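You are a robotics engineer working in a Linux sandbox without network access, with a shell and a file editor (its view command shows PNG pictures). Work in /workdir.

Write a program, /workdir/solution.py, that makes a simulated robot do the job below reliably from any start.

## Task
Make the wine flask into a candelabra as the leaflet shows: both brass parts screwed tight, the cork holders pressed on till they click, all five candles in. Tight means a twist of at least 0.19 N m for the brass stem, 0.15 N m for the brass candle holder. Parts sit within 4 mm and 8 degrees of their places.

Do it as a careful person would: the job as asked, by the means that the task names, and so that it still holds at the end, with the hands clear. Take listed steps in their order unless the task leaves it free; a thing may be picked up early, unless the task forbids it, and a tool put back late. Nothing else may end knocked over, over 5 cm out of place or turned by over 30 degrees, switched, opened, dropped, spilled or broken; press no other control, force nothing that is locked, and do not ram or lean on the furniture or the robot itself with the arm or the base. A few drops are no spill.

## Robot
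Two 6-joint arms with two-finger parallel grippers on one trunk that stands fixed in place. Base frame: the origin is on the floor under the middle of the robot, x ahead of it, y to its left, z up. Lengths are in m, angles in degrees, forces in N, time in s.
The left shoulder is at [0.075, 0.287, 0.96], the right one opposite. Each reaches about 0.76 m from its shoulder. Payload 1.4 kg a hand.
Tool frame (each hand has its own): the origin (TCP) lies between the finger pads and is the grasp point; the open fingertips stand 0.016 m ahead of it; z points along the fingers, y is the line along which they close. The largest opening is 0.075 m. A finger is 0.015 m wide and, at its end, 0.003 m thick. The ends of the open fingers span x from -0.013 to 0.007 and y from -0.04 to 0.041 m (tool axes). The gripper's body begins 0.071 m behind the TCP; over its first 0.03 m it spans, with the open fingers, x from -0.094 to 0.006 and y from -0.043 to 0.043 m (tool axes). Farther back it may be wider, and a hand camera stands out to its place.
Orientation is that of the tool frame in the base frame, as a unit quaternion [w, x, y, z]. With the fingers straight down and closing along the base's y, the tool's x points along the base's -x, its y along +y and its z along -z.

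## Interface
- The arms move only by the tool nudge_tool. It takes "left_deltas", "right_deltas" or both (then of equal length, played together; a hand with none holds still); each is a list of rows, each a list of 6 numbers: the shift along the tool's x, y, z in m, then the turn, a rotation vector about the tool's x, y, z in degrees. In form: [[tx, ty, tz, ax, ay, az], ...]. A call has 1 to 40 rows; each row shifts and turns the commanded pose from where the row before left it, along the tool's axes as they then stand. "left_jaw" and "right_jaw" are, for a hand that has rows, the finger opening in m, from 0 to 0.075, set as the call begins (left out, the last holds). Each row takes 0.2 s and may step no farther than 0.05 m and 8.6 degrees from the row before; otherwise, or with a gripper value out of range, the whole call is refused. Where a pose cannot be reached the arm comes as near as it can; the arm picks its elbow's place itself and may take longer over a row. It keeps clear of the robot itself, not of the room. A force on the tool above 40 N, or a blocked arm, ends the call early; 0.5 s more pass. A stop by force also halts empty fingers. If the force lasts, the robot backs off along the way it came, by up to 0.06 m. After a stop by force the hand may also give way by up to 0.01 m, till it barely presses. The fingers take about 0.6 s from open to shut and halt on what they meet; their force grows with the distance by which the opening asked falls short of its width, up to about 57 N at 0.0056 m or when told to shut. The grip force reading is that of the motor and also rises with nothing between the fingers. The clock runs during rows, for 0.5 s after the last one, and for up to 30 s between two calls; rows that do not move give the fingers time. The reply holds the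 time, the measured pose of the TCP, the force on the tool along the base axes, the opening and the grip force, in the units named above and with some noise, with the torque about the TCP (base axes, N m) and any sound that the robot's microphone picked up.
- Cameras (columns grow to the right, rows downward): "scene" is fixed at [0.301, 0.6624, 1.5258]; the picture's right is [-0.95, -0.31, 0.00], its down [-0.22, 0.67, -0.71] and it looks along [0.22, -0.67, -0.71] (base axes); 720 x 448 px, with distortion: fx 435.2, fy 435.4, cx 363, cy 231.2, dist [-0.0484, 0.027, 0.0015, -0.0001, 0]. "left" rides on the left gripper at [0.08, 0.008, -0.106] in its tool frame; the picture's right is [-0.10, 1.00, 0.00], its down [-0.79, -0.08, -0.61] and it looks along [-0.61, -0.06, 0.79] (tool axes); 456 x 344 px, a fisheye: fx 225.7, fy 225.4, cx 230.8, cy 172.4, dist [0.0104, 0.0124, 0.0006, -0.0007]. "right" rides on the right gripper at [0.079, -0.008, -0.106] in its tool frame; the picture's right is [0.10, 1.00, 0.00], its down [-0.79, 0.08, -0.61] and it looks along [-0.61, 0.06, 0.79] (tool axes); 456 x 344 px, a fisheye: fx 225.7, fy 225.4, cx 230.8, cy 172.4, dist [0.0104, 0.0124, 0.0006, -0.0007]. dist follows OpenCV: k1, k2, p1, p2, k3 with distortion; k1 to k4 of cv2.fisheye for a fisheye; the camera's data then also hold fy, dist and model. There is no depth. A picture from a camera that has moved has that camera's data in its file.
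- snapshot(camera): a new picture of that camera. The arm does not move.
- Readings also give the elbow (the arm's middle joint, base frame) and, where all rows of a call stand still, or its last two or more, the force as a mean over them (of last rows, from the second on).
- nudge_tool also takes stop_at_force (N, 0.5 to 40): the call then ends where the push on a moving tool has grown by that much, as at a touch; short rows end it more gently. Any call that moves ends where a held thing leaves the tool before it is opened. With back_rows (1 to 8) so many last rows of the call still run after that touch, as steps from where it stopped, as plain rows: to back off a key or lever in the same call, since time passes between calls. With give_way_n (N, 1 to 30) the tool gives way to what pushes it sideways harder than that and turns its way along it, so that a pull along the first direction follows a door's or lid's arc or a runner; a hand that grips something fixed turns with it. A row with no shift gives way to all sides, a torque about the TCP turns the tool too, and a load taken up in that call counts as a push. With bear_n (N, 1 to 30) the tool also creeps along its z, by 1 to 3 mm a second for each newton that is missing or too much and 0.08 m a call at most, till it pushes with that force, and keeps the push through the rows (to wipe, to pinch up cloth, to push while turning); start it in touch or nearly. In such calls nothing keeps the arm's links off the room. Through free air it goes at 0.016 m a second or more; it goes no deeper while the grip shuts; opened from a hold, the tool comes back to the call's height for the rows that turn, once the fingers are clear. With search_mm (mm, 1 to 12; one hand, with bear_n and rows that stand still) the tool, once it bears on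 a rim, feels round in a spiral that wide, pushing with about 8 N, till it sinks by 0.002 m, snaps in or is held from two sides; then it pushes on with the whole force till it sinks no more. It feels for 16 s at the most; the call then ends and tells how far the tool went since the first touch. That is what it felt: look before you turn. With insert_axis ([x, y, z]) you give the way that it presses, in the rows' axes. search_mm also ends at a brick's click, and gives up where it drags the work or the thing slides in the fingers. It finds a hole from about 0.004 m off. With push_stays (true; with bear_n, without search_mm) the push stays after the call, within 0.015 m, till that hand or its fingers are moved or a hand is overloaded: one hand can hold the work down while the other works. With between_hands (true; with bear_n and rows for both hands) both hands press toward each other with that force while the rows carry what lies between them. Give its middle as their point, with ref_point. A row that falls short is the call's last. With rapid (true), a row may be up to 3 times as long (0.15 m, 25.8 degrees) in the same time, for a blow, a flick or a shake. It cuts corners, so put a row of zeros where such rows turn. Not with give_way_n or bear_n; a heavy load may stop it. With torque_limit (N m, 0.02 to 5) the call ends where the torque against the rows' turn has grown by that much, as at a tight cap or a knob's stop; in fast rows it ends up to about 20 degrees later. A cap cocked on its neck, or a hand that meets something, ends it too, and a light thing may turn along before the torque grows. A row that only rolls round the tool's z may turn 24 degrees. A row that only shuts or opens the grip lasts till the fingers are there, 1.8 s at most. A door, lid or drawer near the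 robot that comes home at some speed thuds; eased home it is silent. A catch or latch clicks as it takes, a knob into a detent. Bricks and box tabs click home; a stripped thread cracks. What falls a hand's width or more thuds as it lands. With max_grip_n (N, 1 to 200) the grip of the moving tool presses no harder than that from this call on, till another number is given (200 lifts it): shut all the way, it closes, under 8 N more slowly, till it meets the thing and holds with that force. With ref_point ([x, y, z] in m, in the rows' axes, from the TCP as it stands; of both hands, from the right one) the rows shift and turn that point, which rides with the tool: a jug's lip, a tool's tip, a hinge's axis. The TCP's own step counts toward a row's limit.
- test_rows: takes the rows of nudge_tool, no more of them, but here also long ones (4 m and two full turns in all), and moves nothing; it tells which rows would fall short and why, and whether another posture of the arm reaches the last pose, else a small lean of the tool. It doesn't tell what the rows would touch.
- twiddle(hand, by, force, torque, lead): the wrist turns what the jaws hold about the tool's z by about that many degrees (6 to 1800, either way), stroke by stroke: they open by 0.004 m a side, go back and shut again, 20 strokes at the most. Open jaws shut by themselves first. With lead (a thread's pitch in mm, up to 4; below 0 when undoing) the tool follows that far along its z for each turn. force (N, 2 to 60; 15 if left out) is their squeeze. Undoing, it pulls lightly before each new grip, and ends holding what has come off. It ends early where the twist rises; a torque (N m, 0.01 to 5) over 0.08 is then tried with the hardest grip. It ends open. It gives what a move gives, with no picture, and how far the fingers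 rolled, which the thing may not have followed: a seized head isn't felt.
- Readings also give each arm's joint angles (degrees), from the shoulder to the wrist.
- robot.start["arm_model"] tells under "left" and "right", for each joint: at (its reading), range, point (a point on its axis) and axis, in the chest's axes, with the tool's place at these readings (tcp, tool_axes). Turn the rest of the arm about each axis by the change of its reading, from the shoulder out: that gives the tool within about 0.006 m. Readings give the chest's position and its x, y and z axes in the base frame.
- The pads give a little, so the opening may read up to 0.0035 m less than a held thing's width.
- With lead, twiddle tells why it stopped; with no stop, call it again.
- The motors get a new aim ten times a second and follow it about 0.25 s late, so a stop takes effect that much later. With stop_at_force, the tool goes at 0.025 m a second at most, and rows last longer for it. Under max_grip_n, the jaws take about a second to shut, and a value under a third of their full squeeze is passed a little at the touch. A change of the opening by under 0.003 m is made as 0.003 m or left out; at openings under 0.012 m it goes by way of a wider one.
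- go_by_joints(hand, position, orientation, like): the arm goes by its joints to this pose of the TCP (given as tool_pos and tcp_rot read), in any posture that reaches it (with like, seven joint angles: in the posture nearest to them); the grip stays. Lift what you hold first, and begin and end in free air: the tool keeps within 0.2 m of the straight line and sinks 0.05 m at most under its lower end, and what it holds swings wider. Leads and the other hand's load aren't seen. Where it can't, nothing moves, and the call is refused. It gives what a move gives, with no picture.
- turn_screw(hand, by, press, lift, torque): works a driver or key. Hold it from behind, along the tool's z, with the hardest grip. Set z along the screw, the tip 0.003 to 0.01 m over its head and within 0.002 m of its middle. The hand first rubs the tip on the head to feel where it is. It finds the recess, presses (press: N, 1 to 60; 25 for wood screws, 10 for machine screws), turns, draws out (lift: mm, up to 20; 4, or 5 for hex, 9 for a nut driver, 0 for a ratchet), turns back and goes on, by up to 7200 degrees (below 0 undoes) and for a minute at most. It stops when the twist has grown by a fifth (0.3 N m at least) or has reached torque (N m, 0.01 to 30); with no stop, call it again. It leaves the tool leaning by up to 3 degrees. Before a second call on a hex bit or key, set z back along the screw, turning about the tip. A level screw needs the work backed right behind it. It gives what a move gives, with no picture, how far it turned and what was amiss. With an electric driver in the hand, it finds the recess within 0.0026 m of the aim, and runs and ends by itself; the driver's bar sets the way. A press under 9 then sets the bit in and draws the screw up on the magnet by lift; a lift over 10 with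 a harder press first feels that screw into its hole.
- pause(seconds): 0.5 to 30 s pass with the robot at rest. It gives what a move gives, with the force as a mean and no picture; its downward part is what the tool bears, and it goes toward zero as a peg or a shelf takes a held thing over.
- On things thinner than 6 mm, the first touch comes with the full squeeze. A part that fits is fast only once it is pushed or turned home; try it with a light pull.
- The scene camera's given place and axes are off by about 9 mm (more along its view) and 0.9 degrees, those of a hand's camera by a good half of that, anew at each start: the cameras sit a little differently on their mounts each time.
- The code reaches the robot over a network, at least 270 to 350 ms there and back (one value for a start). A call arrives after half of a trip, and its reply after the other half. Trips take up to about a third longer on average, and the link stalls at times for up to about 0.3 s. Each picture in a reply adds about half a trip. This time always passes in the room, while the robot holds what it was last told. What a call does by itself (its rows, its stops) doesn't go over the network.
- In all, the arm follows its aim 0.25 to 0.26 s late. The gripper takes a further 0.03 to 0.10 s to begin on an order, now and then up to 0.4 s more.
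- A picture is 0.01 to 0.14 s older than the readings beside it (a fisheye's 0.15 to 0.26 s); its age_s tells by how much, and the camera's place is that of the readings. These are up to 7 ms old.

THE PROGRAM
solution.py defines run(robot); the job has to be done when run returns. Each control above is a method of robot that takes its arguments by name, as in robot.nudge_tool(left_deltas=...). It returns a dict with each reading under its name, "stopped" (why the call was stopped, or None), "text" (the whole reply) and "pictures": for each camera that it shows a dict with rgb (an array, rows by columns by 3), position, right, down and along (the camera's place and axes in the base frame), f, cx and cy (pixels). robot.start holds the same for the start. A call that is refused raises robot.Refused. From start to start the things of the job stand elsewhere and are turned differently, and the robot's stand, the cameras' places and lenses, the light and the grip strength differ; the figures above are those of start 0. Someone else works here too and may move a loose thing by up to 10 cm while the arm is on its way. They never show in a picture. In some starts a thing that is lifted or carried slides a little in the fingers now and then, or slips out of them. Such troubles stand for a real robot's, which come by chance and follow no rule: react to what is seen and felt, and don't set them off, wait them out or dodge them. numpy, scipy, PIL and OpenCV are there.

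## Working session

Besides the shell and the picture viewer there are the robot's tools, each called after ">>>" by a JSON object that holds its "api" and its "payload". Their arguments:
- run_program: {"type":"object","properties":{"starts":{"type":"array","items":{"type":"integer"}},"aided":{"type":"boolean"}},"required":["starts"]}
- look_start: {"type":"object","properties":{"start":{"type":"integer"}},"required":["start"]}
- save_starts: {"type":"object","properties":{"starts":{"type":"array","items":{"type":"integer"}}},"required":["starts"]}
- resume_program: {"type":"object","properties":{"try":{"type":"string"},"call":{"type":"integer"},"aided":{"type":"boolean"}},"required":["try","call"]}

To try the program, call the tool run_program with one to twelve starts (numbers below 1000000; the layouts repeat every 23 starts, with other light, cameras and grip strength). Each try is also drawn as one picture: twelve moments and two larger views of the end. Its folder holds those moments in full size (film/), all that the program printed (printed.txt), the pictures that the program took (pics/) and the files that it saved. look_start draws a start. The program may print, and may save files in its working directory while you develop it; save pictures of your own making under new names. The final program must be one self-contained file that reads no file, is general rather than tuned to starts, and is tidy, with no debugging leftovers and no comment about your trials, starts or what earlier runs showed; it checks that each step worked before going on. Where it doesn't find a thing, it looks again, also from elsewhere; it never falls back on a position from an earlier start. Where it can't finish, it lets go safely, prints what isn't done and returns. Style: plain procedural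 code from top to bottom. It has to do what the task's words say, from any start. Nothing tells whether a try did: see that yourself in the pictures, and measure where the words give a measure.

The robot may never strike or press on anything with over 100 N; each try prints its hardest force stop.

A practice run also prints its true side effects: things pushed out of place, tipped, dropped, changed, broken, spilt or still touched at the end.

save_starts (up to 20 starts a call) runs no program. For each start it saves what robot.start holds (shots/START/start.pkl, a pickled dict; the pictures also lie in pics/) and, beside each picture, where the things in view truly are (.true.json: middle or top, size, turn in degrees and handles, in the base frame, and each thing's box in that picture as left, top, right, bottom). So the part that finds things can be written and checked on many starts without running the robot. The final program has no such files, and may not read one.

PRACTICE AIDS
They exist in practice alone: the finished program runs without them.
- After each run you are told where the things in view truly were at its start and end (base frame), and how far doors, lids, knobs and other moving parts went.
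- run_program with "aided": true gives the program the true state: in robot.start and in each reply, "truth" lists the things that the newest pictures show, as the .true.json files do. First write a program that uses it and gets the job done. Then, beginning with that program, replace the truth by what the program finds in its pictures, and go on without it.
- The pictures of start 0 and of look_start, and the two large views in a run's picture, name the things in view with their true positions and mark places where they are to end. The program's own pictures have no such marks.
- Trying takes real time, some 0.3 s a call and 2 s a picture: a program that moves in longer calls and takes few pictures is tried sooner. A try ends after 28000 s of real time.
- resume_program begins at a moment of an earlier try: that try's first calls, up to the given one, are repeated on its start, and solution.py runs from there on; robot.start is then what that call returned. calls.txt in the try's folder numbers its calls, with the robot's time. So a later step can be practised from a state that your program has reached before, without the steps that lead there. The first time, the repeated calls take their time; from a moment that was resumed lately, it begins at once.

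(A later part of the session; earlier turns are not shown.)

>>> {"api": "run_program", "payload": {"starts": [3,4,5,14,15,22], "aided": true}}

```text
start 3: the program ran to its end; ended at 504 s after 270 calls; force stops 0; side effects: none; picture: runs/036_start3/film.png
truly, at the start (base frame, m): copper drip pan middle [0.627, 0.11, 0.745], turned -133.0 degrees; wooden bead middle [0.314, 0.143, 0.752], turned 3.0 degrees; dark arm middle [0.428, 0.388, 0.753], turned -7.0 degrees; pale arm middle [0.426, 0.162, 0.753], turned 89.0 degrees; tin drip dish middle [0.358, 0.269, 0.744], turned 82.0 degrees; red candle middle [0.458, -0.242, 0.787], turned -73.0 degrees; tin drip dish middle [0.622, 0.396, 0.744], turned -29.0 degrees; red candle middle [0.469, -0.276, 0.787], turned -73.0 degrees; tin drip dish middle [0.287, 0.247, 0.744], turned 151.0 degrees; red candle middle [0.479, -0.311, 0.787], turned -73.0 degrees; tin drip dish middle [0.242, 0.338, 0.744], turned -126.0 degrees; red candle middle [0.49, -0.345, 0.787], turned -73.0 degrees; tin drip dish middle [0.317, 0.064, 0.744], turned 103.0 degrees; white candle middle [0.501, -0.38, 0.787], turned -73.0 degrees; brass stem middle [0.337, -0.231, 0.758], turned 70.0 degrees; brass candle holder middle [0.315, -0.074, 0.754], turned -104.0 degrees
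truly, at the end (base frame, m): copper drip pan middle [0.627, 0.11, 0.745], turned -133.0 degrees; wooden bead middle [0.314, 0.143, 0.752], turned 3.0 degrees; dark arm middle [0.428, 0.388, 0.753], turned -7.0 degrees; pale arm middle [0.428, 0.163, 0.753], turned 90.0 degrees; tin drip dish middle [0.358, 0.269, 0.744], turned 82.0 degrees; red candle middle [0.458, -0.242, 0.787], turned -73.0 degrees; tin drip dish middle [0.622, 0.396, 0.744], turned -29.0 degrees; red candle middle [0.469, -0.276, 0.787], turned -73.0 degrees; tin drip dish middle [0.287, 0.247, 0.744], turned 151.0 degrees; red candle middle [0.479, -0.311, 0.787], turned -73.0 degrees; tin drip dish middle [0.242, 0.338, 0.744], turned -126.0 degrees; red candle middle [0.49, -0.345, 0.787], turned -73.0 degrees; tin drip dish middle [0.317, 0.064, 0.744], turned 103.0 degrees; white candle middle [0.501, -0.38, 0.787], turned -73.0 degrees; brass stem middle [0.337, -0.231, 0.758], turned 70.0 degrees; brass candle holder middle [0.315, -0.074, 0.754], turned -104.0 degrees
The candelabra is complete.
calls 270 steps left 0

start 4: the program ran to its end; ended at 300 s after 128 calls; force stops 0; side effects: none; picture: runs/036_start4/film.png
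truly, at the start (base frame, m): copper drip pan middle [0.243, -0.053, 0.745], turned -60.0 degrees; wooden bead middle [0.516, 0.138, 0.752], turned 57.0 degrees; dark arm middle [0.438, 0.36, 0.753], turned -174.0 degrees; pale arm middle [0.427, 0.177, 0.753], turned -90.0 degrees; tin drip dish middle [0.344, 0.241, 0.744], turned -113.0 degrees; red candle middle [0.564, -0.317, 0.787], turned -109.0 degrees; tin drip dish middle [0.301, 0.066, 0.744], turned 125.0 degrees; red candle middle [0.552, -0.351, 0.787], turned -109.0 degrees; tin drip dish middle [0.281, 0.162, 0.744], turned -100.0 degrees; red candle middle [0.541, -0.385, 0.787], turned -109.0 degrees; tin drip dish middle [0.376, 0.125, 0.744], turned -179.0 degrees; red candle middle [0.529, -0.419, 0.787], turned -109.0 degrees; tin drip dish middle [0.26, 0.342, 0.744], turned -96.0 degrees; white candle middle [0.517, -0.453, 0.787], turned -109.0 degrees; brass stem middle [0.551, -0.201, 0.758], turned 54.0 degrees; brass candle holder middle [0.406, -0.266, 0.754], turned -50.0 degrees
truly, at the end (base frame, m): copper drip pan middle [0.243, -0.053, 0.745], turned -60.0 degrees; wooden bead middle [0.516, 0.138, 0.752], turned 57.0 degrees; dark arm middle [0.438, 0.36, 0.753], turned -174.0 degrees; pale arm middle [0.411, 0.144, 0.753], turned -98.0 degrees; tin drip dish middle [0.344, 0.241, 0.744], turned -113.0 degrees; red candle middle [0.564, -0.317, 0.787], turned -109.0 degrees; tin drip dish middle [0.301, 0.066, 0.744], turned 125.0 degrees; red candle middle [0.552, -0.351, 0.787], turned -109.0 degrees; tin drip dish middle [0.281, 0.162, 0.744], turned -100.0 degrees; red candle middle [0.541, -0.385, 0.787], turned -109.0 degrees; tin drip dish middle [0.376, 0.125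, 0.744], turned -179.0 degrees; red candle middle [0.529, -0.419, 0.787], turned -109.0 degrees; tin drip dish middle [0.26, 0.342, 0.744], turned -96.0 degrees; white candle middle [0.517, -0.453, 0.787], turned -109.0 degrees; brass stem middle [0.551, -0.201, 0.758], turned 54.0 degrees; brass candle holder middle [0.406, -0.266, 0.754], turned -50.0 degrees
The candelabra is complete.
calls 128 steps left 0

start 5: the program ran to its end; ended at 332 s after 162 calls; force stops 0; side effects: none; picture: runs/036_start5/film.png
truly, at the start (base frame, m): copper drip pan middle [0.353, 0.166, 0.745], turned -1.0 degrees; wooden bead middle [0.273, 0.033, 0.752], turned 114.0 degrees; dark arm middle [0.493, 0.103, 0.753], turned 96.0 degrees; pale arm middle [0.43, 0.111, 0.753], turned 96.0 degrees; tin drip dish middle [0.343, 0.066, 0.744], turned 25.0 degrees; red candle middle [0.445, -0.383, 0.787], turned -102.0 degrees; tin drip dish middle [0.342, 0.254, 0.744], turned -74.0 degrees; red candle middle [0.437, -0.419, 0.787], turned -102.0 degrees; tin drip dish middle [0.362, -0.039, 0.744], turned 49.0 degrees; red candle middle [0.43, -0.454, 0.787], turned -102.0 degrees; tin drip dish middle [0.261, -0.092, 0.744], turned 130.0 degrees; red candle middle [0.422, -0.489, 0.787], turned -102.0 degrees; tin drip dish middle [0.24, 0.156, 0.744], turned -168.0 degrees; white candle middle [0.414, -0.524, 0.787], turned -102.0 degrees; brass stem middle [0.223, 0.245, 0.758], turned -105.0 degrees; brass candle holder middle [0.332, -0.461, 0.754], turned -108.0 degrees
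truly, at the end (base frame, m): copper drip pan middle [0.353, 0.166, 0.745], turned -1.0 degrees; wooden bead middle [0.273, 0.033, 0.752], turned 114.0 degrees; dark arm middle [0.494, 0.104, 0.753], turned 97.0 degrees; pale arm middle [0.43, 0.111, 0.753], turned 96.0 degrees; tin drip dish middle [0.343, 0.066, 0.744], turned 25.0 degrees; red candle middle [0.445, -0.383, 0.787], turned -102.0 degrees; tin drip dish middle [0.342, 0.254, 0.744], turned -74.0 degrees; red candle middle [0.437, -0.419, 0.787], turned -102.0 degrees; tin drip dish middle [0.362, -0.039, 0.744], turned 49.0 degrees; red candle middle [0.43, -0.454, 0.787], turned -102.0 degrees; tin drip dish middle [0.261, -0.092, 0.744], turned 130.0 degrees; red candle middle [0.422, -0.489, 0.787], turned -102.0 degrees; tin drip dish middle [0.24, 0.156, 0.744], turned -168.0 degrees; white candle middle [0.414, -0.524, 0.787], turned -102.0 degrees; brass stem middle [0.223, 0.245, 0.758], turned -105.0 degrees; brass candle holder middle [0.332, -0.461, 0.754], turned -108.0 degrees
The candelabra is complete.
calls 162 steps left 0

start 14: the program ran to its end; ended at 305 s after 133 calls; force stops 0; side effects: none; picture: runs/036_start14/film.png
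truly, at the start (base frame, m): copper drip pan middle [0.632, -0.083, 0.745], turned -14.0 degrees; wooden bead middle [0.334, -0.199, 0.752], turned 165.0 degrees; dark arm middle [0.582, 0.216, 0.753], turned -96.0 degrees; pale arm middle [0.465, 0.056, 0.753], turned 4.0 degrees; tin drip dish middle [0.503, 0.182, 0.744], turned -164.0 degrees; red candle middle [0.534, -0.256, 0.787], turned -84.0 degrees; tin drip dish middle [0.416, 0.224, 0.744], turned -163.0 degrees; red candle middle [0.538, -0.292, 0.787], turned -84.0 degrees; tin drip dish middle [0.325, -0.028, 0.744], turned -123.0 degrees; red candle middle [0.541, -0.328, 0.787], turned -84.0 degrees; tin drip dish middle [0.426, 0.118, 0.744], turned 155.0 degrees; red candle middle [0.545, -0.363, 0.787], turned -84.0 degrees; tin drip dish middle [0.424, 0.343, 0.744], turned 60.0 degrees; white candle middle [0.549, -0.399, 0.787], turned -84.0 degrees; brass stem middle [0.645, 0.011, 0.758], turned 25.0 degrees; brass candle holder middle [0.688, -0.233, 0.754], turned 51.0 degrees
truly, at the end (base frame, m): copper drip pan middle [0.632, -0.083, 0.745], turned -14.0 degrees; wooden bead middle [0.334, -0.199, 0.752], turned 165.0 degrees; dark arm middle [0.582, 0.216, 0.753], turned -96.0 degrees; pale arm middle [0.444, -0.177, 0.753], turned -18.0 degrees; tin drip dish middle [0.503, 0.182, 0.744], turned -164.0 degrees; red candle middle [0.534, -0.256, 0.787], turned -84.0 degrees; tin drip dish middle [0.416, 0.224, 0.744], turned -163.0 degrees; red candle middle [0.538, -0.292, 0.787], turned -84.0 degrees; tin drip dish middle [0.325, -0.028, 0.744], turned -123.0 degrees; red candle middle [0.541, -0.328, 0.787], turned -84.0 degrees; tin drip dish middle [0.426, 0.118,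 0.744], turned 155.0 degrees; red candle middle [0.545, -0.364, 0.787], turned -84.0 degrees; tin drip dish middle [0.424, 0.343, 0.744], turned 60.0 degrees; white candle middle [0.549, -0.399, 0.787], turned -84.0 degrees; brass stem middle [0.645, 0.011, 0.758], turned 25.0 degrees; brass candle holder middle [0.688, -0.233, 0.754], turned 51.0 degrees
While clearing the hands: the cork holder is not where it was put
The candelabra is complete.
calls 133 steps left 0

start 15: the program ran to its end; ended at 346 s after 161 calls; force stops 0; side effects: none; picture: runs/036_start15/film.png
truly, at the start (base frame, m): copper drip pan middle [0.618, -0.311, 0.745], turned 119.0 degrees; wooden bead middle [0.466, 0.036, 0.752], turned -139.0 degrees; dark arm middle [0.398, 0.183, 0.753], turned -98.0 degrees; pale arm middle [0.542, 0.164, 0.753], turned -104.0 degrees; tin drip dish middle [0.328, -0.181, 0.744], turned -2.0 degrees; red candle middle [0.398, -0.376, 0.787], turned -82.0 degrees; tin drip dish middle [0.567, -0.017, 0.744], turned 34.0 degrees; red candle middle [0.403, -0.412, 0.787], turned -82.0 degrees; tin drip dish middle [0.312, 0.278, 0.744], turned -61.0 degrees; red candle middle [0.408, -0.447, 0.787], turned -82.0 degrees; tin drip dish middle [0.494, 0.315, 0.744], turned 122.0 degrees; red candle middle [0.414, -0.483, 0.787], turned -82.0 degrees; tin drip dish middle [0.28, 0.161, 0.744], turned 25.0 degrees; white candle middle [0.419, -0.519, 0.787], turned -82.0 degrees; brass stem middle [0.645, -0.113, 0.758], turned 45.0 degrees; brass candle holder middle [0.32, -0.475, 0.754], turned -56.0 degrees
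truly, at the end (base frame, m): copper drip pan middle [0.618, -0.311, 0.745], turned 119.0 degrees; wooden bead middle [0.466, 0.036, 0.752], turned -139.0 degrees; dark arm middle [0.398, 0.183, 0.753], turned -98.0 degrees; pale arm middle [0.54, 0.157, 0.753], turned -103.0 degrees; tin drip dish middle [0.328, -0.181, 0.744], turned -2.0 degrees; red candle middle [0.398, -0.376, 0.787], turned -82.0 degrees; tin drip dish middle [0.567, -0.017, 0.744], turned 34.0 degrees; red candle middle [0.403, -0.412, 0.787], turned -82.0 degrees; tin drip dish middle [0.312, 0.278, 0.744], turned -61.0 degrees; red candle middle [0.408, -0.447, 0.787], turned -82.0 degrees; tin drip dish middle [0.494, 0.315, 0.744], turned 122.0 degrees; red candle middle [0.414, -0.483, 0.787], turned -82.0 degrees; tin drip dish middle [0.28, 0.161, 0.744], turned 25.0 degrees; white candle middle [0.419, -0.519, 0.787], turned -82.0 degrees; brass stem middle [0.645, -0.113, 0.758], turned 45.0 degrees; brass candle holder middle [0.32, -0.475, 0.754], turned -56.0 degrees
The candelabra is complete.
calls 161 steps left 0

start 22: the program ran to its end; ended at 669 s after 317 calls; force stops 0; side effects: none; picture: runs/036_start22/film.png
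truly, at the start (base frame, m): copper drip pan middle [0.556, -0.042, 0.745], turned -105.0 degrees; wooden bead middle [0.386, 0.045, 0.752], turned -132.0 degrees; dark arm middle [0.524, 0.265, 0.753], turned 68.0 degrees; pale arm middle [0.438, 0.136, 0.753], turned -95.0 degrees; tin drip dish middle [0.411, 0.37, 0.744], turned -97.0 degrees; red candle middle [0.436, -0.212, 0.787], turned -90.0 degrees; tin drip dish middle [0.227, -0.045, 0.744], turned -147.0 degrees; red candle middle [0.436, -0.248, 0.787], turned -90.0 degrees; tin drip dish middle [0.328, 0.34, 0.744], turned -141.0 degrees; red candle middle [0.436, -0.284, 0.787], turned -90.0 degrees; tin drip dish middle [0.25, 0.107, 0.744], turned 170.0 degrees; red candle middle [0.436, -0.32, 0.787], turned -90.0 degrees; tin drip dish middle [0.236, 0.188, 0.744], turned 79.0 degrees; white candle middle [0.437, -0.356, 0.787], turned -90.0 degrees; brass stem middle [0.333, 0.217, 0.758], turned 170.0 degrees; brass candle holder middle [0.225, -0.206, 0.754], turned 176.0 degrees
truly, at the end (base frame, m): copper drip pan middle [0.556, -0.042, 0.745], turned -105.0 degrees; wooden bead middle [0.384, 0.043, 0.752], turned -131.0 degrees; dark arm middle [0.524, 0.265, 0.753], turned 68.0 degrees; pale arm middle [0.447, 0.131, 0.753], turned -93.0 degrees; tin drip dish middle [0.411, 0.37, 0.744], turned -97.0 degrees; red candle middle [0.436, -0.212, 0.787], turned -89.0 degrees; tin drip dish middle [0.227, -0.045, 0.744], turned -147.0 degrees; red candle middle [0.437, -0.248, 0.787], turned -89.0 degrees; tin drip dish middle [0.328, 0.34, 0.744], turned -141.0 degrees; red candle middle [0.437, -0.284, 0.787], turned -89.0 degrees; tin drip dish middle [0.25, 0.107, 0.744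], turned 170.0 degrees; red candle middle [0.395, 0.187, 0.747], turned -92.0 degrees; tin drip dish middle [0.236, 0.188, 0.744], turned 79.0 degrees; white candle middle [0.438, -0.356, 0.787], turned -89.0 degrees; brass stem middle [0.341, 0.26, 0.758], turned 80.0 degrees; brass candle holder middle [0.225, -0.206, 0.754], turned 176.0 degrees
The candelabra is complete.
calls 317 steps left 0
```

```bash
cd /workdir; for s in 3 4 5; do echo == $s; grep -v " tap \|  see\|  hold\|   at \|  line " runs/036_start$s/say.txt | grep -v "new \|gone\|study" | sed -n '/STEP c/,$p' | cut -c1-220; done
```

```text
== 3
[34|10] STEP c
[34|10] bring cork 4.78
[34|10] fetch cork right [ 581. -283.  754.] pitch 30.00
[42|13]   got 21.90 [ 0.9 -0.3  1.2]
[45|14]   watch 4.53 244.00
[57|20]   wiggle [-0.9 -0.5 -2. ]
[60|22]   DIP cork 0 [-0.4  0.4 -0.8] [ 0.1  2.1 -0.3  0.1  0.3 -0.1]
[66|24]   wiggle [-0.9  0.1 -2.1]
[69|26]   DIP cork 1 [ 0.1  0.6 -0.7] [ 0.   2.1 -0.2  0.1  0.2 -0.1]
[81|30]   wiggle [-0.5 -1.8 -2.2]
[84|32]   DIP cork 2 [-0.3  0.2 -0.2] [ 0.   2.1 -0.3 -0.  -0.1 -0.1]
[87|32]   watch 4.76 233.00
[101|38]   wiggle [ 0.   0.7 -1.2]
[104|40]   DIP cork 3 [ 0.3  0.7 -0.7] [ 0.1  2.2 -0.3 -0.   0.2 -0.1]
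[114|44]   wiggle [-0.9  0.1 -1.3]
[117|46]   DIP cork 4 [-0.2  0.4 -0.2] [ 0.1  2.1 -0.3  0.1  0.2 -0.1]
[127|50]   wiggle [ 0.1 -0.6 -1.5]
[130|52]   DIP cork 5 [ 0.4  0.7 -0.6] [ 0.   2.1 -0.3  0.   0.4 -0.1]
[132|52] TROUBLE the cork holder does not go on
[138|53] put cork [ 520. -200.  740.]
[148|56] STEP c
[148|56] bring cork 4.15
[148|56] fetch cork right [ 521. -201.  754.] pitch 30.00
[157|59]   got 21.60 [-0.8 -0.2  0.7]
[160|60]   watch 4.59 253.00
[181|68]   wiggle [-0.3 -0.3 -1.2]
[184|70]   DIP cork 0 [-0.2  0.2 -0.9] [ 0.4  2.5 -0.6 -0.   0.1  0.1]
[190|72]   wiggle [-0.6 -0.4 -2. ]
[193|74]   DIP cork 1 [-0.   0.4 -1.1] [ 0.4  2.4 -0.5 -0.   0.   0.2]
[205|78]   wiggle [ 0.4  0.5 -2. ]
[208|80]   DIP cork 2 [ 0.5  0.8 -1.3] [ 0.4  2.4 -0.6  0.2  0.2  0.1]
[210|80]   watch 4.79 238.00
[214|82]   wiggle [-0.6 -0.  -2.6]
[217|84]   DIP cork 3 [ 0.2  0.5 -1.1] [ 0.4  2.4 -0.6  0.3  0.2  0.1]
[235|90]   wiggle [-0.9  0.3 -1.5]
[238|92]   DIP cork 4 [-0.   0.4 -0.7] [ 0.4  2.5 -0.7  0.5  0.2  0.2]
[245|96]   wiggle [ 0.5 -0.9 -1.8]
[248|98]   DIP cork 5 [ 0.3  0.5 -0.8] [ 0.4  2.5 -0.7  0.5  0.2  0.1]
[250|98] TROUBLE the cork holder does not go on
[256|99] put cork [ 520. -240.  740.]
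[266|102] STEP k
[266|102] STEP k
[266|102] STEP []
[270|102] real 588.85 cpu 32.48 robot 504.20
== 4
[34|10] STEP c
[34|10] bring cork 3.87
[34|10] fetch cork right [ 421. -374.  754.] pitch 35.00
[43|13]   got 22.50 [0.5 0.3 0.6]
[46|14]   watch 4.31 230.00
[69|22]   wiggle [-0.2 -0.2 -1.8]
[72|24]   DIP cork 0 [ 0.6  0.8 -1.9] [-0.1  2.   0.2  0.2 -0.1  0.2]
[78|26] TROUBLE the cork holder and its seat cannot be seen
[84|27] put cork [ 510. -325.  740.]
[94|30] STEP c
[94|30] bring cork 3.65
[94|30] fetch cork right [ 510. -326.  754.] pitch 35.00
[103|33]   got 21.60 [-0.4 -0.7  0. ]
[106|34]   watch 4.82 254.00
[109|36] TROUBLE the cork holder and its seat cannot be seen
[114|37] put cork [ 470. -360.  740.]
[124|40] STEP k
[124|40] STEP k
[124|40] STEP []
[128|40] real 274.92 cpu 22.68 robot 299.40
== 5
[34|10] STEP c
[34|10] bring cork 3.48
[34|10] fetch cork right [ 555. -402.  754.] pitch 35.00
[43|13]   got 21.50 [ 0.5 -0.4  1.2]
[46|14]   watch 4.63 222.00
[62|20]   wiggle [-0.2  0.5 -2.4]
[65|22]   DIP cork 0 [ 0.3  1.1 -1.6] [ 0.2  2.1  0.2  0.1  0.1 -0.1]
[70|24] TROUBLE the cork holder and its seat cannot be seen
[76|25] put cork [ 560. -290.  740.]
[86|28] STEP c
[86|28] bring cork 3.31
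[86|28] fetch cork right [ 560. -290.  754.] pitch 35.00
[94|31]   got 21.50 [ 0.8  0.1 -0. ]
[97|32]   watch 4.52 252.00
[117|40]   wiggle [-0.1 -0.2 -0.8]
[120|42]   DIP cork 0 [-0.3  0.7 -0.8] [ 0.1  1.9  0.  -0.1  0.1  0. ]
[133|46]   wiggle [-0.3 -0.2 -2.3]
[136|48]   DIP cork 1 [ 0.9  1.3 -1.4] [ 0.1  2.   0.4 -0.4 -0.1 -0. ]
[142|50] TROUBLE the cork holder and its seat cannot be seen
[148|51] put cork [ 545. -300.  740.]
[158|54] STEP k
[158|54] STEP k
[158|54] STEP []
[162|54] real 318.29 cpu 24.15 robot 332.10
```

```bash
cd /workdir && for s in 14 15 22; do echo == $s; grep -v " tap \|  see\|  hold\|   at \|  line " runs/036_start$s/say.txt | grep -v "new \|gone\|study" | sed -n '/STEP c/,$p' | cut -c1-220; done; cat v/dry.txt
```

```text
== 14
[34|10] STEP c
[34|10] bring cork 3.58
[34|10] fetch cork right [ 413. -284.  754.] pitch 40.00
[45|13]   got 21.80 [-0.   0.3 -0.1]
[48|14]   watch 4.66 250.00
[76|24]   DIP cork 0 [-0.4  0.2 -2.2] [ 0.1  2.1 -0.2  0.3 -0.1  0.2]
[83|26] TROUBLE the cork holder and its seat cannot be seen
[89|27] put cork [ 465. -340.  740.]
[99|30] STEP c
[99|30] bring cork 3.43
[99|30] fetch cork right [ 469. -340.  754.] pitch 40.00
[108|33]   got 21.60 [0.2 0.3 0.3]
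[111|34]   watch 4.53 263.00
[114|36] TROUBLE the cork holder and its seat cannot be seen
[119|37] put cork [ 475. -215.  740.]
[128|40] CLEARING the cork holder is not where it was put
[129|40] STEP k
[129|40] STEP k
[129|40] STEP []
[133|40] real 299.77 cpu 23.22 robot 304.40
== 15
[34|10] STEP c
[34|10] bring cork 3.48
[34|10] fetch cork right [ 566. -399.  754.] pitch 40.00
[45|13]   got 22.70 [-0.2  0.1  0.9]
[48|14]   watch 4.50 230.00
[76|24]   wiggle [-0.4 -0.1 -0.9]
[79|26]   DIP cork 0 [ 0.5  0.2 -0.5] [-0.1  1.9 -0.4 -0.1 -0.1  0. ]
[86|28] TROUBLE the cork holder and its seat cannot be seen
[92|29] put cork [ 590. -255.  740.]
[102|32] STEP c
[102|32] bring cork 3.38
[102|32] fetch cork right [ 591. -256.  754.] pitch 40.00
[112|35]   got 21.80 [0.5 0.3 0.5]
[115|36]   watch 4.53 245.00
[132|42]   wiggle [ 0.3 -0.  -0.9]
[135|44]   DIP cork 0 [ 0.3  0.5 -0.8] [ 0.1  2.  -0.3  0.  -0.1  0. ]
[141|46] TROUBLE the cork holder and its seat cannot be seen
[147|47] put cork [ 535. -280.  740.]
[157|50] STEP k
[157|50] STEP k
[157|50] STEP []
[161|50] real 348.06 cpu 24.45 robot 345.70
== 22
[34|10] STEP c
[34|10] bring cork 3.88
[34|10] fetch cork right [ 659. -311.  754.] pitch 35.00
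[45|13]   got 22.90 [-0.8  0.1  1.1]
[48|14]   watch 4.80 244.00
[73|20]   wiggle [-0.4 -0.3 -2. ]
[76|22]   DIP cork 0 [ 0.2  0.8 -1.2] [ 0.1  2.1 -0.1  0.3  0.3  0.1]
[81|24] TROUBLE the cork holder and its seat cannot be seen
[87|25] put cork [ 550. -415.  740.]
[97|28] STEP c
[97|28] bring cork 3.82
[97|28] fetch cork right [ 551. -414.  754.] pitch 35.00
[105|31]   got 22.90 [ 0.5  0.9 -0.7]
[108|32]   watch 4.60 248.00
[122|38]   wiggle [ 0.1 -0.1  0.4]
[125|40]   DIP cork 0 [ 0.2  0.8 -3.6] [0.2 1.7 0.1 0.2 0.3 0.1]
[127|41]   press 3.00 [-3.1 -2.4 -7.3] [-3.3 -1.9 -0.6] 1.20 [0.2 1.5 0.7 1.3 0.2 0.1] 21.60
[128|41]   press 4.50 [-3.4 -2.7 -8.2] [-3.7 -2.2 -1.5] 1.30 [0.2 2.9 1.2 0.6 0.2 0.1] 21.60
[130|42]   press 6.00 [-3.2 -2.  -7.5] [-3.4 -1.4 -0.7] 1.20 [0.3 3.5 1.4 0.9 0.2 0.1] 21.60
[131|42]   press 7.50 [-3.3 -2.1 -7.7] [-3.5 -1.6 -0.9] 1.20 [0.2 4.  1.6 1.6 0.2 0.1] 21.60
[133|43]   press 9.00 [-3.1 -1.8 -7.5] [-3.3 -1.2 -0.7] 1.10 [0.1 4.4 1.8 2.1 0.2 0.1] 21.60
[134|43]   press 10.50 [-3.2 -1.8 -8. ] [-3.4 -1.1 -1.2] 1.10 [0.1 4.9 2.1 2.8 0.2 0.1] 21.60
[136|44]   press 12.00 [-2.8 -1.5 -7.6] [-3.  -0.8 -0.7] 1.00 [0.1 5.4 2.3 3.3 0.2 0.1] 21.60
[137|44]   press 13.50 [-3.  -1.7 -8.1] [-3.2 -1.  -1.2] 1.00 [0.  5.9 2.5 4.  0.2 0. ] 21.60
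[139|45]   press 15.00 [-2.5 -1.2 -7.7] [-2.6 -0.4 -0.7] 0.90 [-0.1  6.3  2.8  4.5  0.2 -0. ] 21.60
[140|45]   press 16.50 [-2.5 -0.9 -8. ] [-2.7 -0.1 -1.1] 0.80 [-0.1  6.8  3.   5.4  0.3  0. ] 21.60
[142|46]   press 18.00 [-2.3 -0.8 -7.9] [-2.4  0.  -0.9] 0.70 [-0.2  7.3  3.3  6.   0.3 -0. ] 21.60
[143|46]   press 19.50 [-2.2 -0.7 -8.1] [-2.3  0.2 -1.1] 0.70 [-0.2  7.8  3.6  6.8  0.3 -0.1] 21.60
[145|47]   press 21.00 [-1.9 -0.5 -7.9] [-1.9  0.5 -0.9] 0.60 [-0.2  8.2  3.8  7.5  0.3 -0.1] 21.60
[146|47]   press 22.50 [-3.4 -1.9 -9.7] [-3.5 -1.1 -2.7] 0.90 [-0.3  8.7  3.8  8.2  0.3 -0.2] 21.60
[148|48]   press 24.00 [ -5.1  -3.4 -14.3] [-5.4 -2.7 -7.3] 1.50 [-0.3  9.1  4.1  8.4  0.3 -0.2] 21.60
[153|50]   down [-1.  -0.1 -0.9]
[157|51]   ON cork l 0.58 1.00 1.00 False [-0.1  0.1 -0.5] 0.40
[158|52]   ON cork r 0.51 0.97 1.00 False [0.2 0.2 0. ] 0.90
[158|52] STEP k
[158|52] bring red 3.62
[158|52] fetch red right [ 429. -323.  787.] pitch 35.00
[168|55]   got 12.00 [1.2 0.2 0.2]
[171|56]   watch 4.31 243.00
[224|74]   DIP red 0 [-0.7 -0.7 -4.3] [ 0.3  1.6 -0.6  0.1  0.5  0.1]
[229|76]   down [ 2.5  3.9 12.2]
[234|78]   down [ 8.5 12.3 15.8]
[239|80]   down [16.7 22.2 16.5]
[239|80] TROUBLE the red candle does not go down
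[245|81] put red [ 595. -410.  740.]
[255|84] STEP k
[255|84] bring red 3.24
[255|84] fetch red right [ 600. -410.  782.] pitch 35.00
[265|87]   got 12.00 [ 0.6 -0.1 -1.4]
[268|88]   watch 4.76 248.00
[287|96]   DIP red 0 [-1.2 -1.6 -4. ] [ 0.4  1.8 -0.2 -0.1  0.3 -0. ]
[291|98]   down [-1.8 -1.2  2.3]
[295|99]   ON red l 0.19 0.00 0.72 False [0. 0. 0.] 0.00
[296|100]   ON red r 0.17 0.00 0.77 False [0. 0. 0.] 0.00
[299|101]   ON red l 0.34 0.00 0.76 False [0. 0. 0.] 0.00
[302|102]   ON red r 0.18 0.00 0.74 False [0. 0. 0.] 0.00
[305|103]   ON red l 0.26 0.00 0.81 True [0. 0. 0.] 0.00
[308|104]   ON red r 0.21 0.00 0.74 False [0. 0. 0.] 0.00
[308|104] TROUBLE the red candle did not stay on
[313|104] STEP []
[317|104] real 608.53 cpu 39.78 robot 668.90
0 FAIL press a cork holder onto a peg cpu 85 robot 1177 ['[400.   0. 740.] from [ 575. -153.  740.]'] shifts bead dish dish pan holder dark {'TROUBLE the cork holder cannot be got at'} angle 25 max bring 7 watch [5.0, 5.0, 6.0] slow 0
1 done cpu 50 robot 1180 ['[400. -20. 740.] from [410.  -3. 740.]'] shifts bead cork stem set() angle 4 max bring 11 watch [5.0, 5.0, 6.0] slow 0
2 FAIL press a cork holder onto a peg cpu 77 robot 1105 ['[400.  10. 740.] from [517. -46. 740.]'] shifts dish cork dish dark {'TROUBLE the cork holder cannot be got at'} angle 38 max bring 9 watch [5.0, 5.0, 6.0] slow 1
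3 done cpu 43 robot 1179 ['[400. -20. 740.] from [455. -55. 740.]'] shifts holder set() angle 27 max bring 11 watch [5.0, 5.0, 6.0] slow 0
4 done cpu 40 robot 1164 ['[400. -10. 740.] from [423. -95. 740.]'] shifts stem set() angle 71 max bring 8 watch [5.0, 5.0, 6.0] slow 1
5 FAIL put the brass stem on cpu 22 robot 268 ['[400. -20. 740.] from [ 416. -155.  740.]'] shifts dish pale {'TROUBLE the brass stem cannot be got at'} angle 12 0 watch [] slow 0
6 FAIL put the copper pan on cpu 56 robot 370 ['[400. -10. 740.] from [ 511. -102.  740.]'] shifts dish dish stem {'TROUBLE the copper pan cannot be got at'} angle 79 max bring 6 watch [5.0] slow 0
7 done cpu 44 robot 1242 ['[410. -20. 740.] from [421. -99. 740.]'] shifts stem dark pale set() angle 72 max bring 10 watch [5.0, 5.0, 6.0] slow 1
8 done cpu 37 robot 1206 ['[400. -30. 740.] from [510.  -0. 740.]'] shifts stem cork set() angle 33 max bring 7 watch [5.0, 5.0, 6.0] slow 0
9 done cpu 44 robot 1275 ['[400.   0. 740.] from [517. -97. 740.]'] shifts pan bead cork dark pale set() angle 72 max bring 7 watch [5.0, 5.0, 6.0] slow 0
10 done cpu 39 robot 1167 ['[410. -10. 740.] from [413. -94. 740.]'] shifts cork set() angle 52 max bring 9 watch [5.0, 6.0, 6.0] slow 0
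11 done cpu 49 robot 1197 ['[400.   0. 740.] from [ 470. -101.  740.]'] shifts dish bead set() angle 70 max bring 9 watch [5.0, 5.0, 6.0] slow 3
12 FAIL put the brass stem on cpu 22 robot 294 ['[400. -20. 740.] from [468. -51. 740.]'] shifts bead dish cork {'TROUBLE the brass stem cannot be got at'} angle 84 0 watch [] slow 0
13 done cpu 35 robot 1182 ['[400. -10. 740.] from [459. -61. 740.]'] shifts stem dark set() angle 85 max bring 9 watch [5.0, 5.0, 5.0] slow 0
```

```bash
cd /workdir && cat tools/w.py; sed -n '/\[108|32\]/,/\[158|52\]/p' runs/036_start22/say.txt | grep -v " tap " | cut -c1-200 | head -70
```

```text
# w.py run pics scale cols [crop]: pictures with their fits
import sys,pickle,glob,numpy as np,cv2
from sheet import sheet,rundir
def files(d):
    fs=sorted(glob.glob(d+'/pics/*.png'),key=lambda f:int(f.split('/')[-1].split('_')[0]));n=sum(t=='snapshot' for t,c,r in pickle.load(open(d+'/log.pkl','rb')))
    return [None]+fs[len(fs)-n:]
if __name__=='__main__':
    ims=[];sc=float(sys.argv[2]);crop=eval(sys.argv[4]) if len(sys.argv)>4 else None
    for item in sys.argv[1].split():
        run,ks=item.split(':');d=rundir(run);F=files(d);N=pickle.load(open(d+'/notes.pkl','rb'))
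        for k in eval('['+ks+']'):
            im=cv2.resize((255*(cv2.imread(F[abs(k)])[...,::-1]/255)**.75).astype(np.uint8),None,fx=sc,fy=sc,interpolation=cv2.INTER_CUBIC)
            for f in N:
                if f['pic']!=k or f['kind']=='fingers' or('good' not in f and f['score']<.5): continue
                col=(0,255,255) if f.get('good') else (255,0,0) if 'good' in f else (255,255,0);u=(f['pixels']/32+.5)*sc-.5
                for x,y in u.round().astype(int): im[y,x]=col
                cv2.putText(im,'%s %.0f %.0f'%(f['kind'],100*f['score'],f['surprise']),(int(u[:,0].max())+3,int(u[:,1].mean())),0,.4,col)
            if crop: im=im[int(crop[1]*sc):int(crop[3]*sc),int(crop[0]*sc):int(crop[2]*sc)].copy()
            cv2.putText(im,'%s %d %s'%(run,abs(k),F[abs(k)].split('_')[-1][0]),(2,11),0,.4,(255,255,0));ims.append(im)
    sheet(ims,int(sys.argv[3]))
[108|32]   watch 4.60 248.00
[110|33]   see pale l 0.54 1 False
[110|33]   hold l 0.69 3 False [12.1 -0.  22. ] [-0.59  0.   -0.81]
[111|34]   see pale r 0.49 9 False
[111|34]   hold r 0.60 11 False [13.  -0.1 21.7] [-0.59  0.01 -0.81]
[111|34]   line [ 0.37 -2.74 19.64] miss 8.50 askew 0.8
[114|35]   see pale l 0.49 2 False
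[114|35]   hold l 0.69 1 False [12.8 -0.1 22. ] [-0.59  0.01 -0.81]
[115|36]   see pale r 0.48 2 False
[115|36]   hold r 0.61 6 False [13.2 -0.  22.1] [-0.59  0.01 -0.81]
[115|36]   line [ 3.51  2.84 11.35] miss 0.82 askew 1.7
[120|37]   see pale l 0.50 2 False
[120|37]   hold l 0.68 1 False [13.1 -0.1 22.3] [-0.59  0.01 -0.81]
[121|38]   see pale r 0.48 2 False
[121|38]   hold r 0.63 2 False [13.3 -0.1 22.4] [-0.59  0.01 -0.81]
[121|38]   line [1.1  0.92 4.12] miss 0.16 askew 0.8
[122|38]   wiggle [ 0.1 -0.1  0.4]
[124|39]   see pale l 0.56 1 False
[124|39]   hold l 0.68 1 False [13.3 -0.1 22.3] [-0.59  0.01 -0.81]
[125|40]   see pale r 0.44 3 False
[125|40]   hold r 0.58 1 False [13.3 -0.1 22.3] [-0.59  0.01 -0.8 ]
[125|40]   DIP cork 0 [ 0.2  0.8 -3.6] [0.2 1.7 0.1 0.2 0.3 0.1]
[127|41]   see pale l 0.62 0 False
[127|41]   hold l 0.63 1 False [13.3 -0.1 22.3] [-0.59  0.01 -0.8 ]
[127|41]   press 3.00 [-3.1 -2.4 -7.3] [-3.3 -1.9 -0.6] 1.20 [0.2 1.5 0.7 1.3 0.2 0.1] 21.60
[128|41]   press 4.50 [-3.4 -2.7 -8.2] [-3.7 -2.2 -1.5] 1.30 [0.2 2.9 1.2 0.6 0.2 0.1] 21.60
[130|42]   see pale l 0.64 0 False
[130|42]   hold l 0.66 2 False [13.3 -0.1 22.2] [-0.59  0.01 -0.8 ]
[130|42]   press 6.00 [-3.2 -2.  -7.5] [-3.4 -1.4 -0.7] 1.20 [0.3 3.5 1.4 0.9 0.2 0.1] 21.60
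[131|42]   press 7.50 [-3.3 -2.1 -7.7] [-3.5 -1.6 -0.9] 1.20 [0.2 4.  1.6 1.6 0.2 0.1] 21.60
[133|43]   see pale l 0.61 0 False
[133|43]   hold l 0.63 1 False [13.3 -0.1 22.2] [-0.59  0.01 -0.8 ]
[133|43]   press 9.00 [-3.1 -1.8 -7.5] [-3.3 -1.2 -0.7] 1.10 [0.1 4.4 1.8 2.1 0.2 0.1] 21.60
[134|43]   press 10.50 [-3.2 -1.8 -8. ] [-3.4 -1.1 -1.2] 1.10 [0.1 4.9 2.1 2.8 0.2 0.1] 21.60
[136|44]   see pale l 0.62 0 False
[136|44]   hold l 0.66 1 False [13.3 -0.1 22.2] [-0.59  0.01 -0.8 ]
[136|44]   press 12.00 [-2.8 -1.5 -7.6] [-3.  -0.8 -0.7] 1.00 [0.1 5.4 2.3 3.3 0.2 0.1] 21.60
[137|44]   press 13.50 [-3.  -1.7 -8.1] [-3.2 -1.  -1.2] 1.00 [0.  5.9 2.5 4.  0.2 0. ] 21.60
[139|45]   see pale l 0.61 0 False
[139|45]   hold l 0.71 2 False [13.3 -0.1 22.1] [-0.59  0.01 -0.8 ]
[139|45]   press 15.00 [-2.5 -1.2 -7.7] [-2.6 -0.4 -0.7] 0.90 [-0.1  6.3  2.8  4.5  0.2 -0. ] 21.60
[140|45]   press 16.50 [-2.5 -0.9 -8. ] [-2.7 -0.1 -1.1] 0.80 [-0.1  6.8  3.   5.4  0.3  0. ] 21.60
[142|46]   see pale l 0.61 0 False
[142|46]   hold l 0.67 3 False [13.2 -0.1 22.1] [-0.59  0.01 -0.8 ]
[142|46]   press 18.00 [-2.3 -0.8 -7.9] [-2.4  0.  -0.9] 0.70 [-0.2  7.3  3.3  6.   0.3 -0. ] 21.60
[143|46]   press 19.50 [-2.2 -0.7 -8.1] [-2.3  0.2 -1.1] 0.70 [-0.2  7.8  3.6  6.8  0.3 -0.1] 21.60
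[145|47]   see pale l 0.62 1 False
[145|47]   hold l 0.71 5 False [13.1 -0.1 22.1] [-0.59  0.01 -0.8 ]
[145|47]   press 21.00 [-1.9 -0.5 -7.9] [-1.9  0.5 -0.9] 0.60 [-0.2  8.2  3.8  7.5  0.3 -0.1] 21.60
[146|47]   press 22.50 [-3.4 -1.9 -9.7] [-3.5 -1.1 -2.7] 0.90 [-0.3  8.7  3.8  8.2  0.3 -0.2] 21.60
[148|48]   see pale l 0.65 1 False
[148|48]   hold l 0.43 6 True [13.1 -0.1 22.1] [-0.59  0.01 -0.8 ]
[148|48]   press 24.00 [ -5.1  -3.4 -14.3] [-5.4 -2.7 -7.3] 1.50 [-0.3  9.1  4.1  8.4  0.3 -0.2] 21.60
[152|49]   see pale l 0.55 1 False
[152|49]   hold l 0.68 4 False [13.3 -0.1 22. ] [-0.59  0.01 -0.81]
[153|50]   see pale r 0.50 2 False
[153|50]   hold r 0.48 2 False [13.4 -0.  22.3] [-0.59  0.01 -0.8 ]
[153|50]   down [-1.  -0.1 -0.9]
[157|51]   ON cork l 0.58 1.00 1.00 False [-0.1  0.1 -0.5] 0.40
[158|52]   ON cork r 0.51 0.97 1.00 False [0.2 0.2 0. ] 0.90
```

```bash
cd /workdir && ./py tools/w.py "36_22:-37,-39,-41,-44,-47,-48,-49,-51" 1 4
```

```text
(no output)
```

View /workdir/v/a.png

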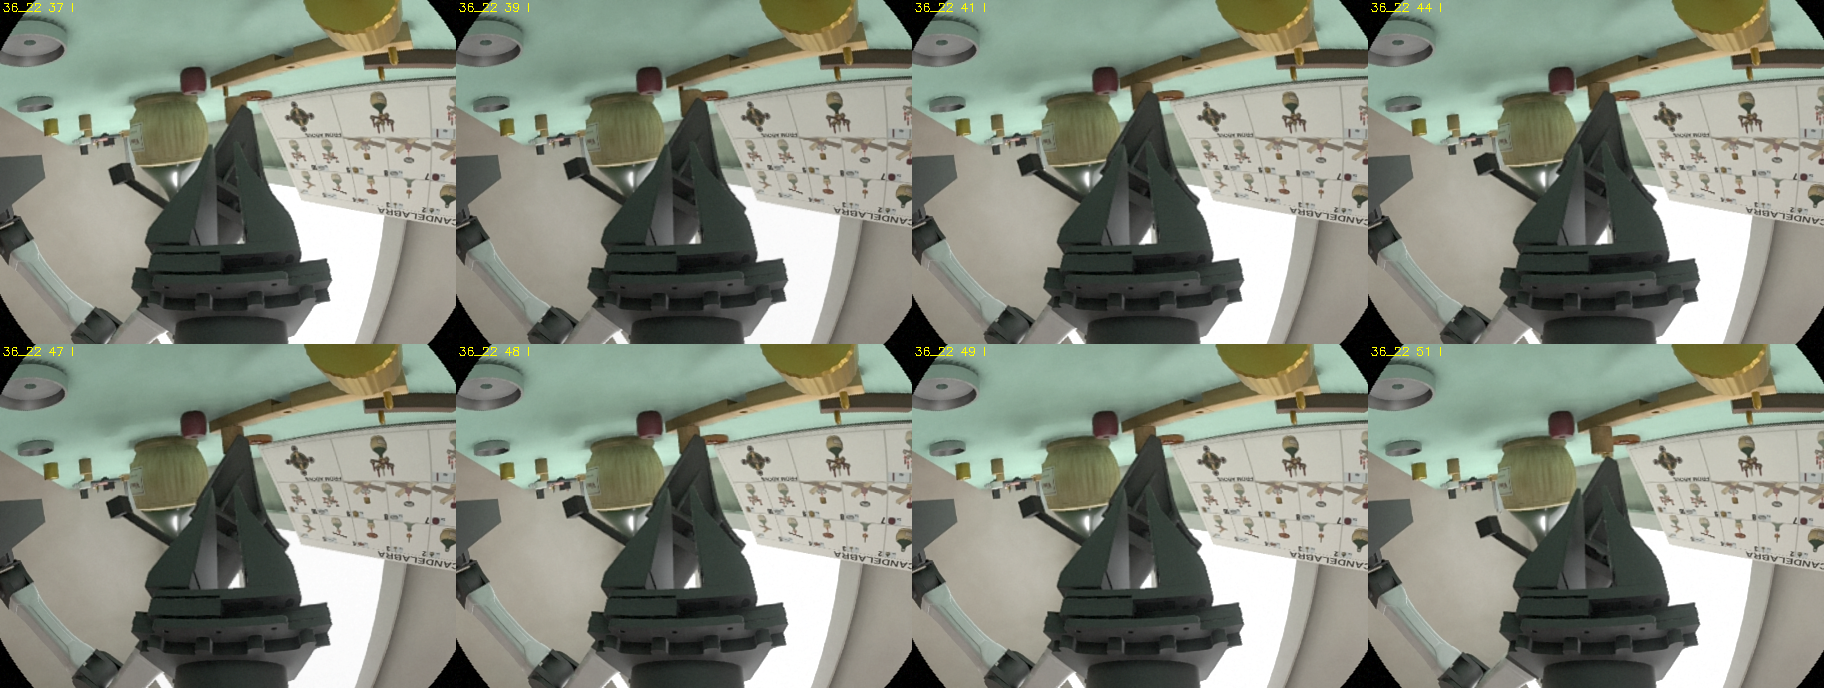

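```bash
cd /workdir && ./py tools/w.py "36_22:-37,-39,-41,-44,-47,-48,-49,-51" 5 4 "(190,50,280,130)"
```

```text
(no output)
```

View /workdir/v/a.png

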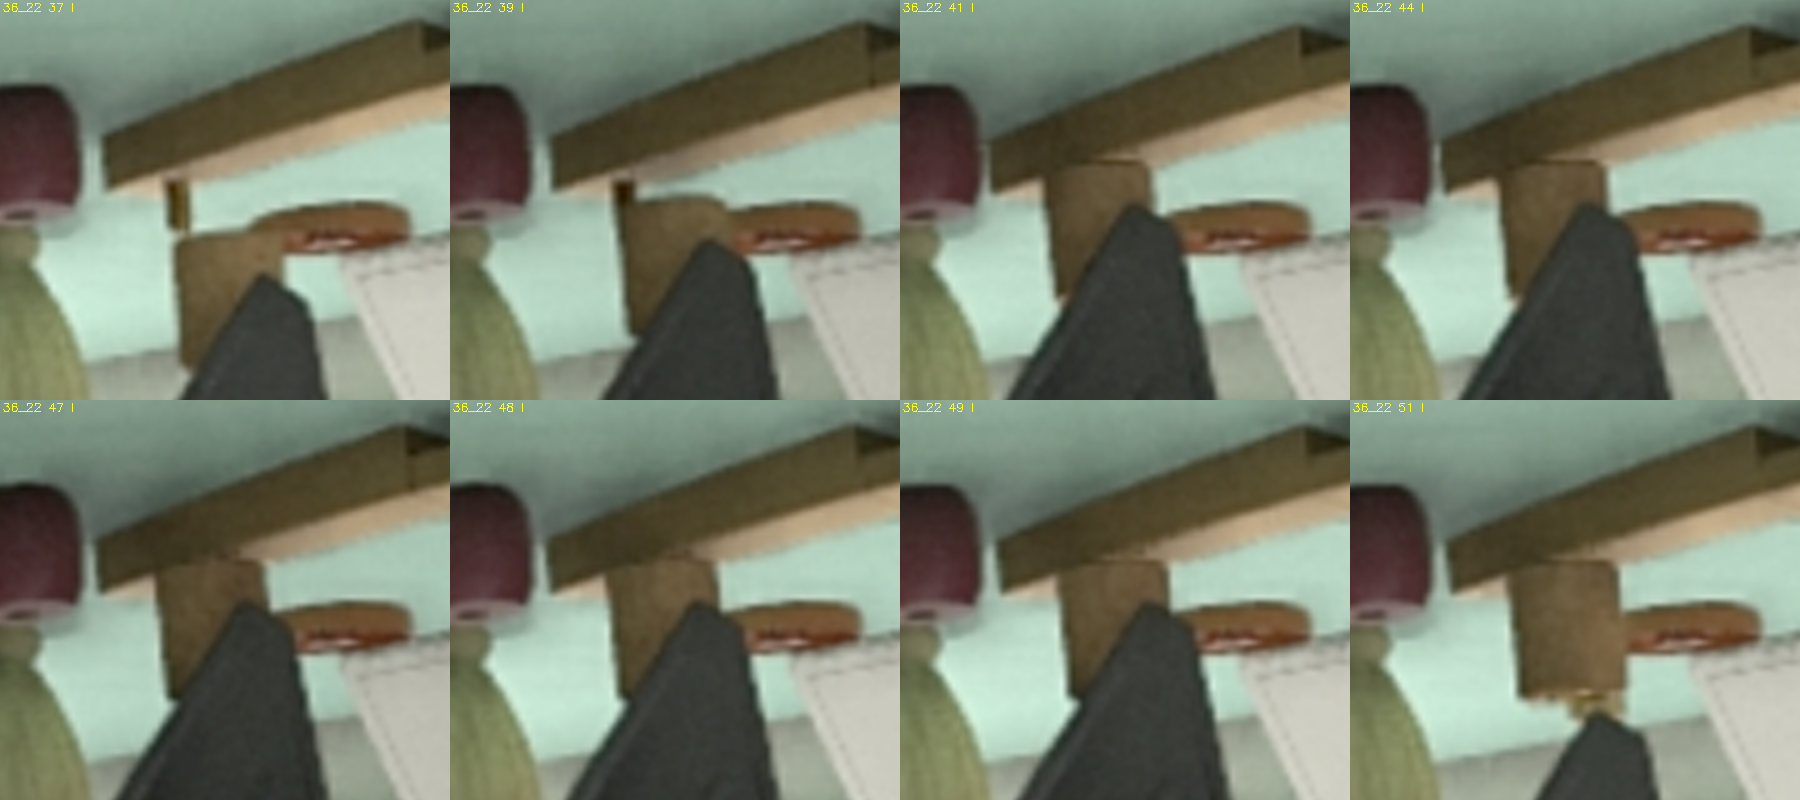

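```bash
cd /workdir && cat tools/dry.py; tail -n +15 v/dry.txt
```

```text
# planning-only dry run on surveyed scenes: perfect arms, no pictures
from nv import *
import nv,os,traceback
VERB=len(sys.argv)>2
def scene(s):
    f='/workdir/v/scene%d.pkl'%s
    if not os.path.exists(f):
        replay(sv(s));pickle.dump((ARM,JOB,THINGS),open(f,'wb'))
    a,j,t=pickle.load(open(f,'rb'));ARM.update(a);JOB.clear();JOB.update(j);THINGS[:]=t
ROWS=[0]
def play(hand,commands,still=1,jaw=None,pace=1.,**o):
    arm=ARM[hand];ROWS[0]+=len(commands)+still+5
    if jaw is not None:
        arm['opening']=jaw
        if jaw==0:
            t=min([t for t in THINGS if t['kind']!='rack' and not (t['kind']=='flask' and t['mounted'])],key=lambda t:clearance(spot(hand,PINCH)[None],[t])[0]);arm['opening']=HOLDS[t['kind']][0]-1.
    return 'click'
def follow(hand,path,**o):
    ARM[hand]['joints']=ARM[hand]['read']=np.array(path[-1]);ARM[hand]['command']=np.array(path[-1]);ROWS[0]+=len(path)+6;return ''
def tap(hand,step): follow(hand,[joints(hand)+step])
OUT=[]
def say(*a):
    OUT.append(' '.join(('%.2f'%x if isinstance(x,float) else str(x)) for x in a))
    if VERB and not a[0].startswith('  ') or VERB and 'watch' in a[0]: print('%.0f'%(time.time()-t0),OUT[-1])
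real={k:getattr(nv,k) for k in('track','study','chart','take_bearings','route')}
def route(*a):
    t=time.time();r=real['route'](*a)
    if time.time()-t>2: say('slow route',time.time()-t,r is not None)
    return r
for s in eval(sys.argv[1]):
    vars(nv).update(real);scene(s);t0=time.time();OUT.clear();ROWS[0]=0
    vars(nv).update(route=route,play=play,follow=follow,tap=tap,say=say,photograph=lambda h:dict(hand=h),track=lambda *a,**k:dict(good=True,score=1,surprise=0,upset=np.zeros(6),shown=1,colour=1),
        study=lambda p:0,chart=lambda p:0,take_bearings=lambda *a,**k:[],resume=lambda r:True,print=lambda *a:0)
    for h in HANDS: follow(h,[aim(h,np.array([250,-400*SIDE[h],1030]),attitude(0,20))[0]])
    JOB['surveyed']=True;nv.twist=lambda h:1.;JOB['robot']=types.SimpleNamespace(Refused=KeyError)
    angle=DICE.uniform(0,180)
    def cross(): d=mounted('dark')[0];d['R']=spin(2,angle)@d['R']
    def scr(k): mounted(k)[0]['p'][2]=THREADS[k][0];screw(k)
    JOB['steps']=[(a,cross if f is find_cross else scr if f is screw else f,*r) for a,f,*r in STEPS[1:]]
    for h in HANDS: ARM[h].update(bias=np.zeros(6),load=0*UP)
    while len(every('cork'))<4: c=add('cork',None,[0,0,740],np.eye(3),ON_TABLE);c['p']=min(free_places(c,[],20),key=lambda x:norm(x[0]-[350,-350,740]))[0]
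    try: nv.run(None);end='FAIL '+JOB['steps'][0][0] if JOB['steps'] else 'done'
    except RuntimeError as e: end='FAIL '+str(e)
    print(s,end,'cpu %.0f robot %.0f'%(time.time()-t0,ROWS[0]*.2),[o[5:] for o in OUT if o.startswith('site')][:1],'shifts',*[o.split()[1] for o in OUT if o.startswith('shift')],set(o for o in OUT if o.startswith('TROUBLE')),'angle %.0f'%(angle%90),'max bring %.0f'%max(float(o.split()[2]) for o in OUT if o.startswith('bring'))if any(o.startswith('bring') for o in OUT) else 0,'watch',sorted(round(float(o.split()[1]),0) for o in OUT if o.startswith('  watch'))[-3:],'slow',sum(o.startswith('slow') for o in OUT),flush=True)
14 FAIL put the brass stem on cpu 19 robot 264 ['[400. -10. 740.] from [ 510. -108.  740.]'] shifts pale dish {'TROUBLE the brass stem cannot be got at'} angle 24 0 watch [] slow 0
```

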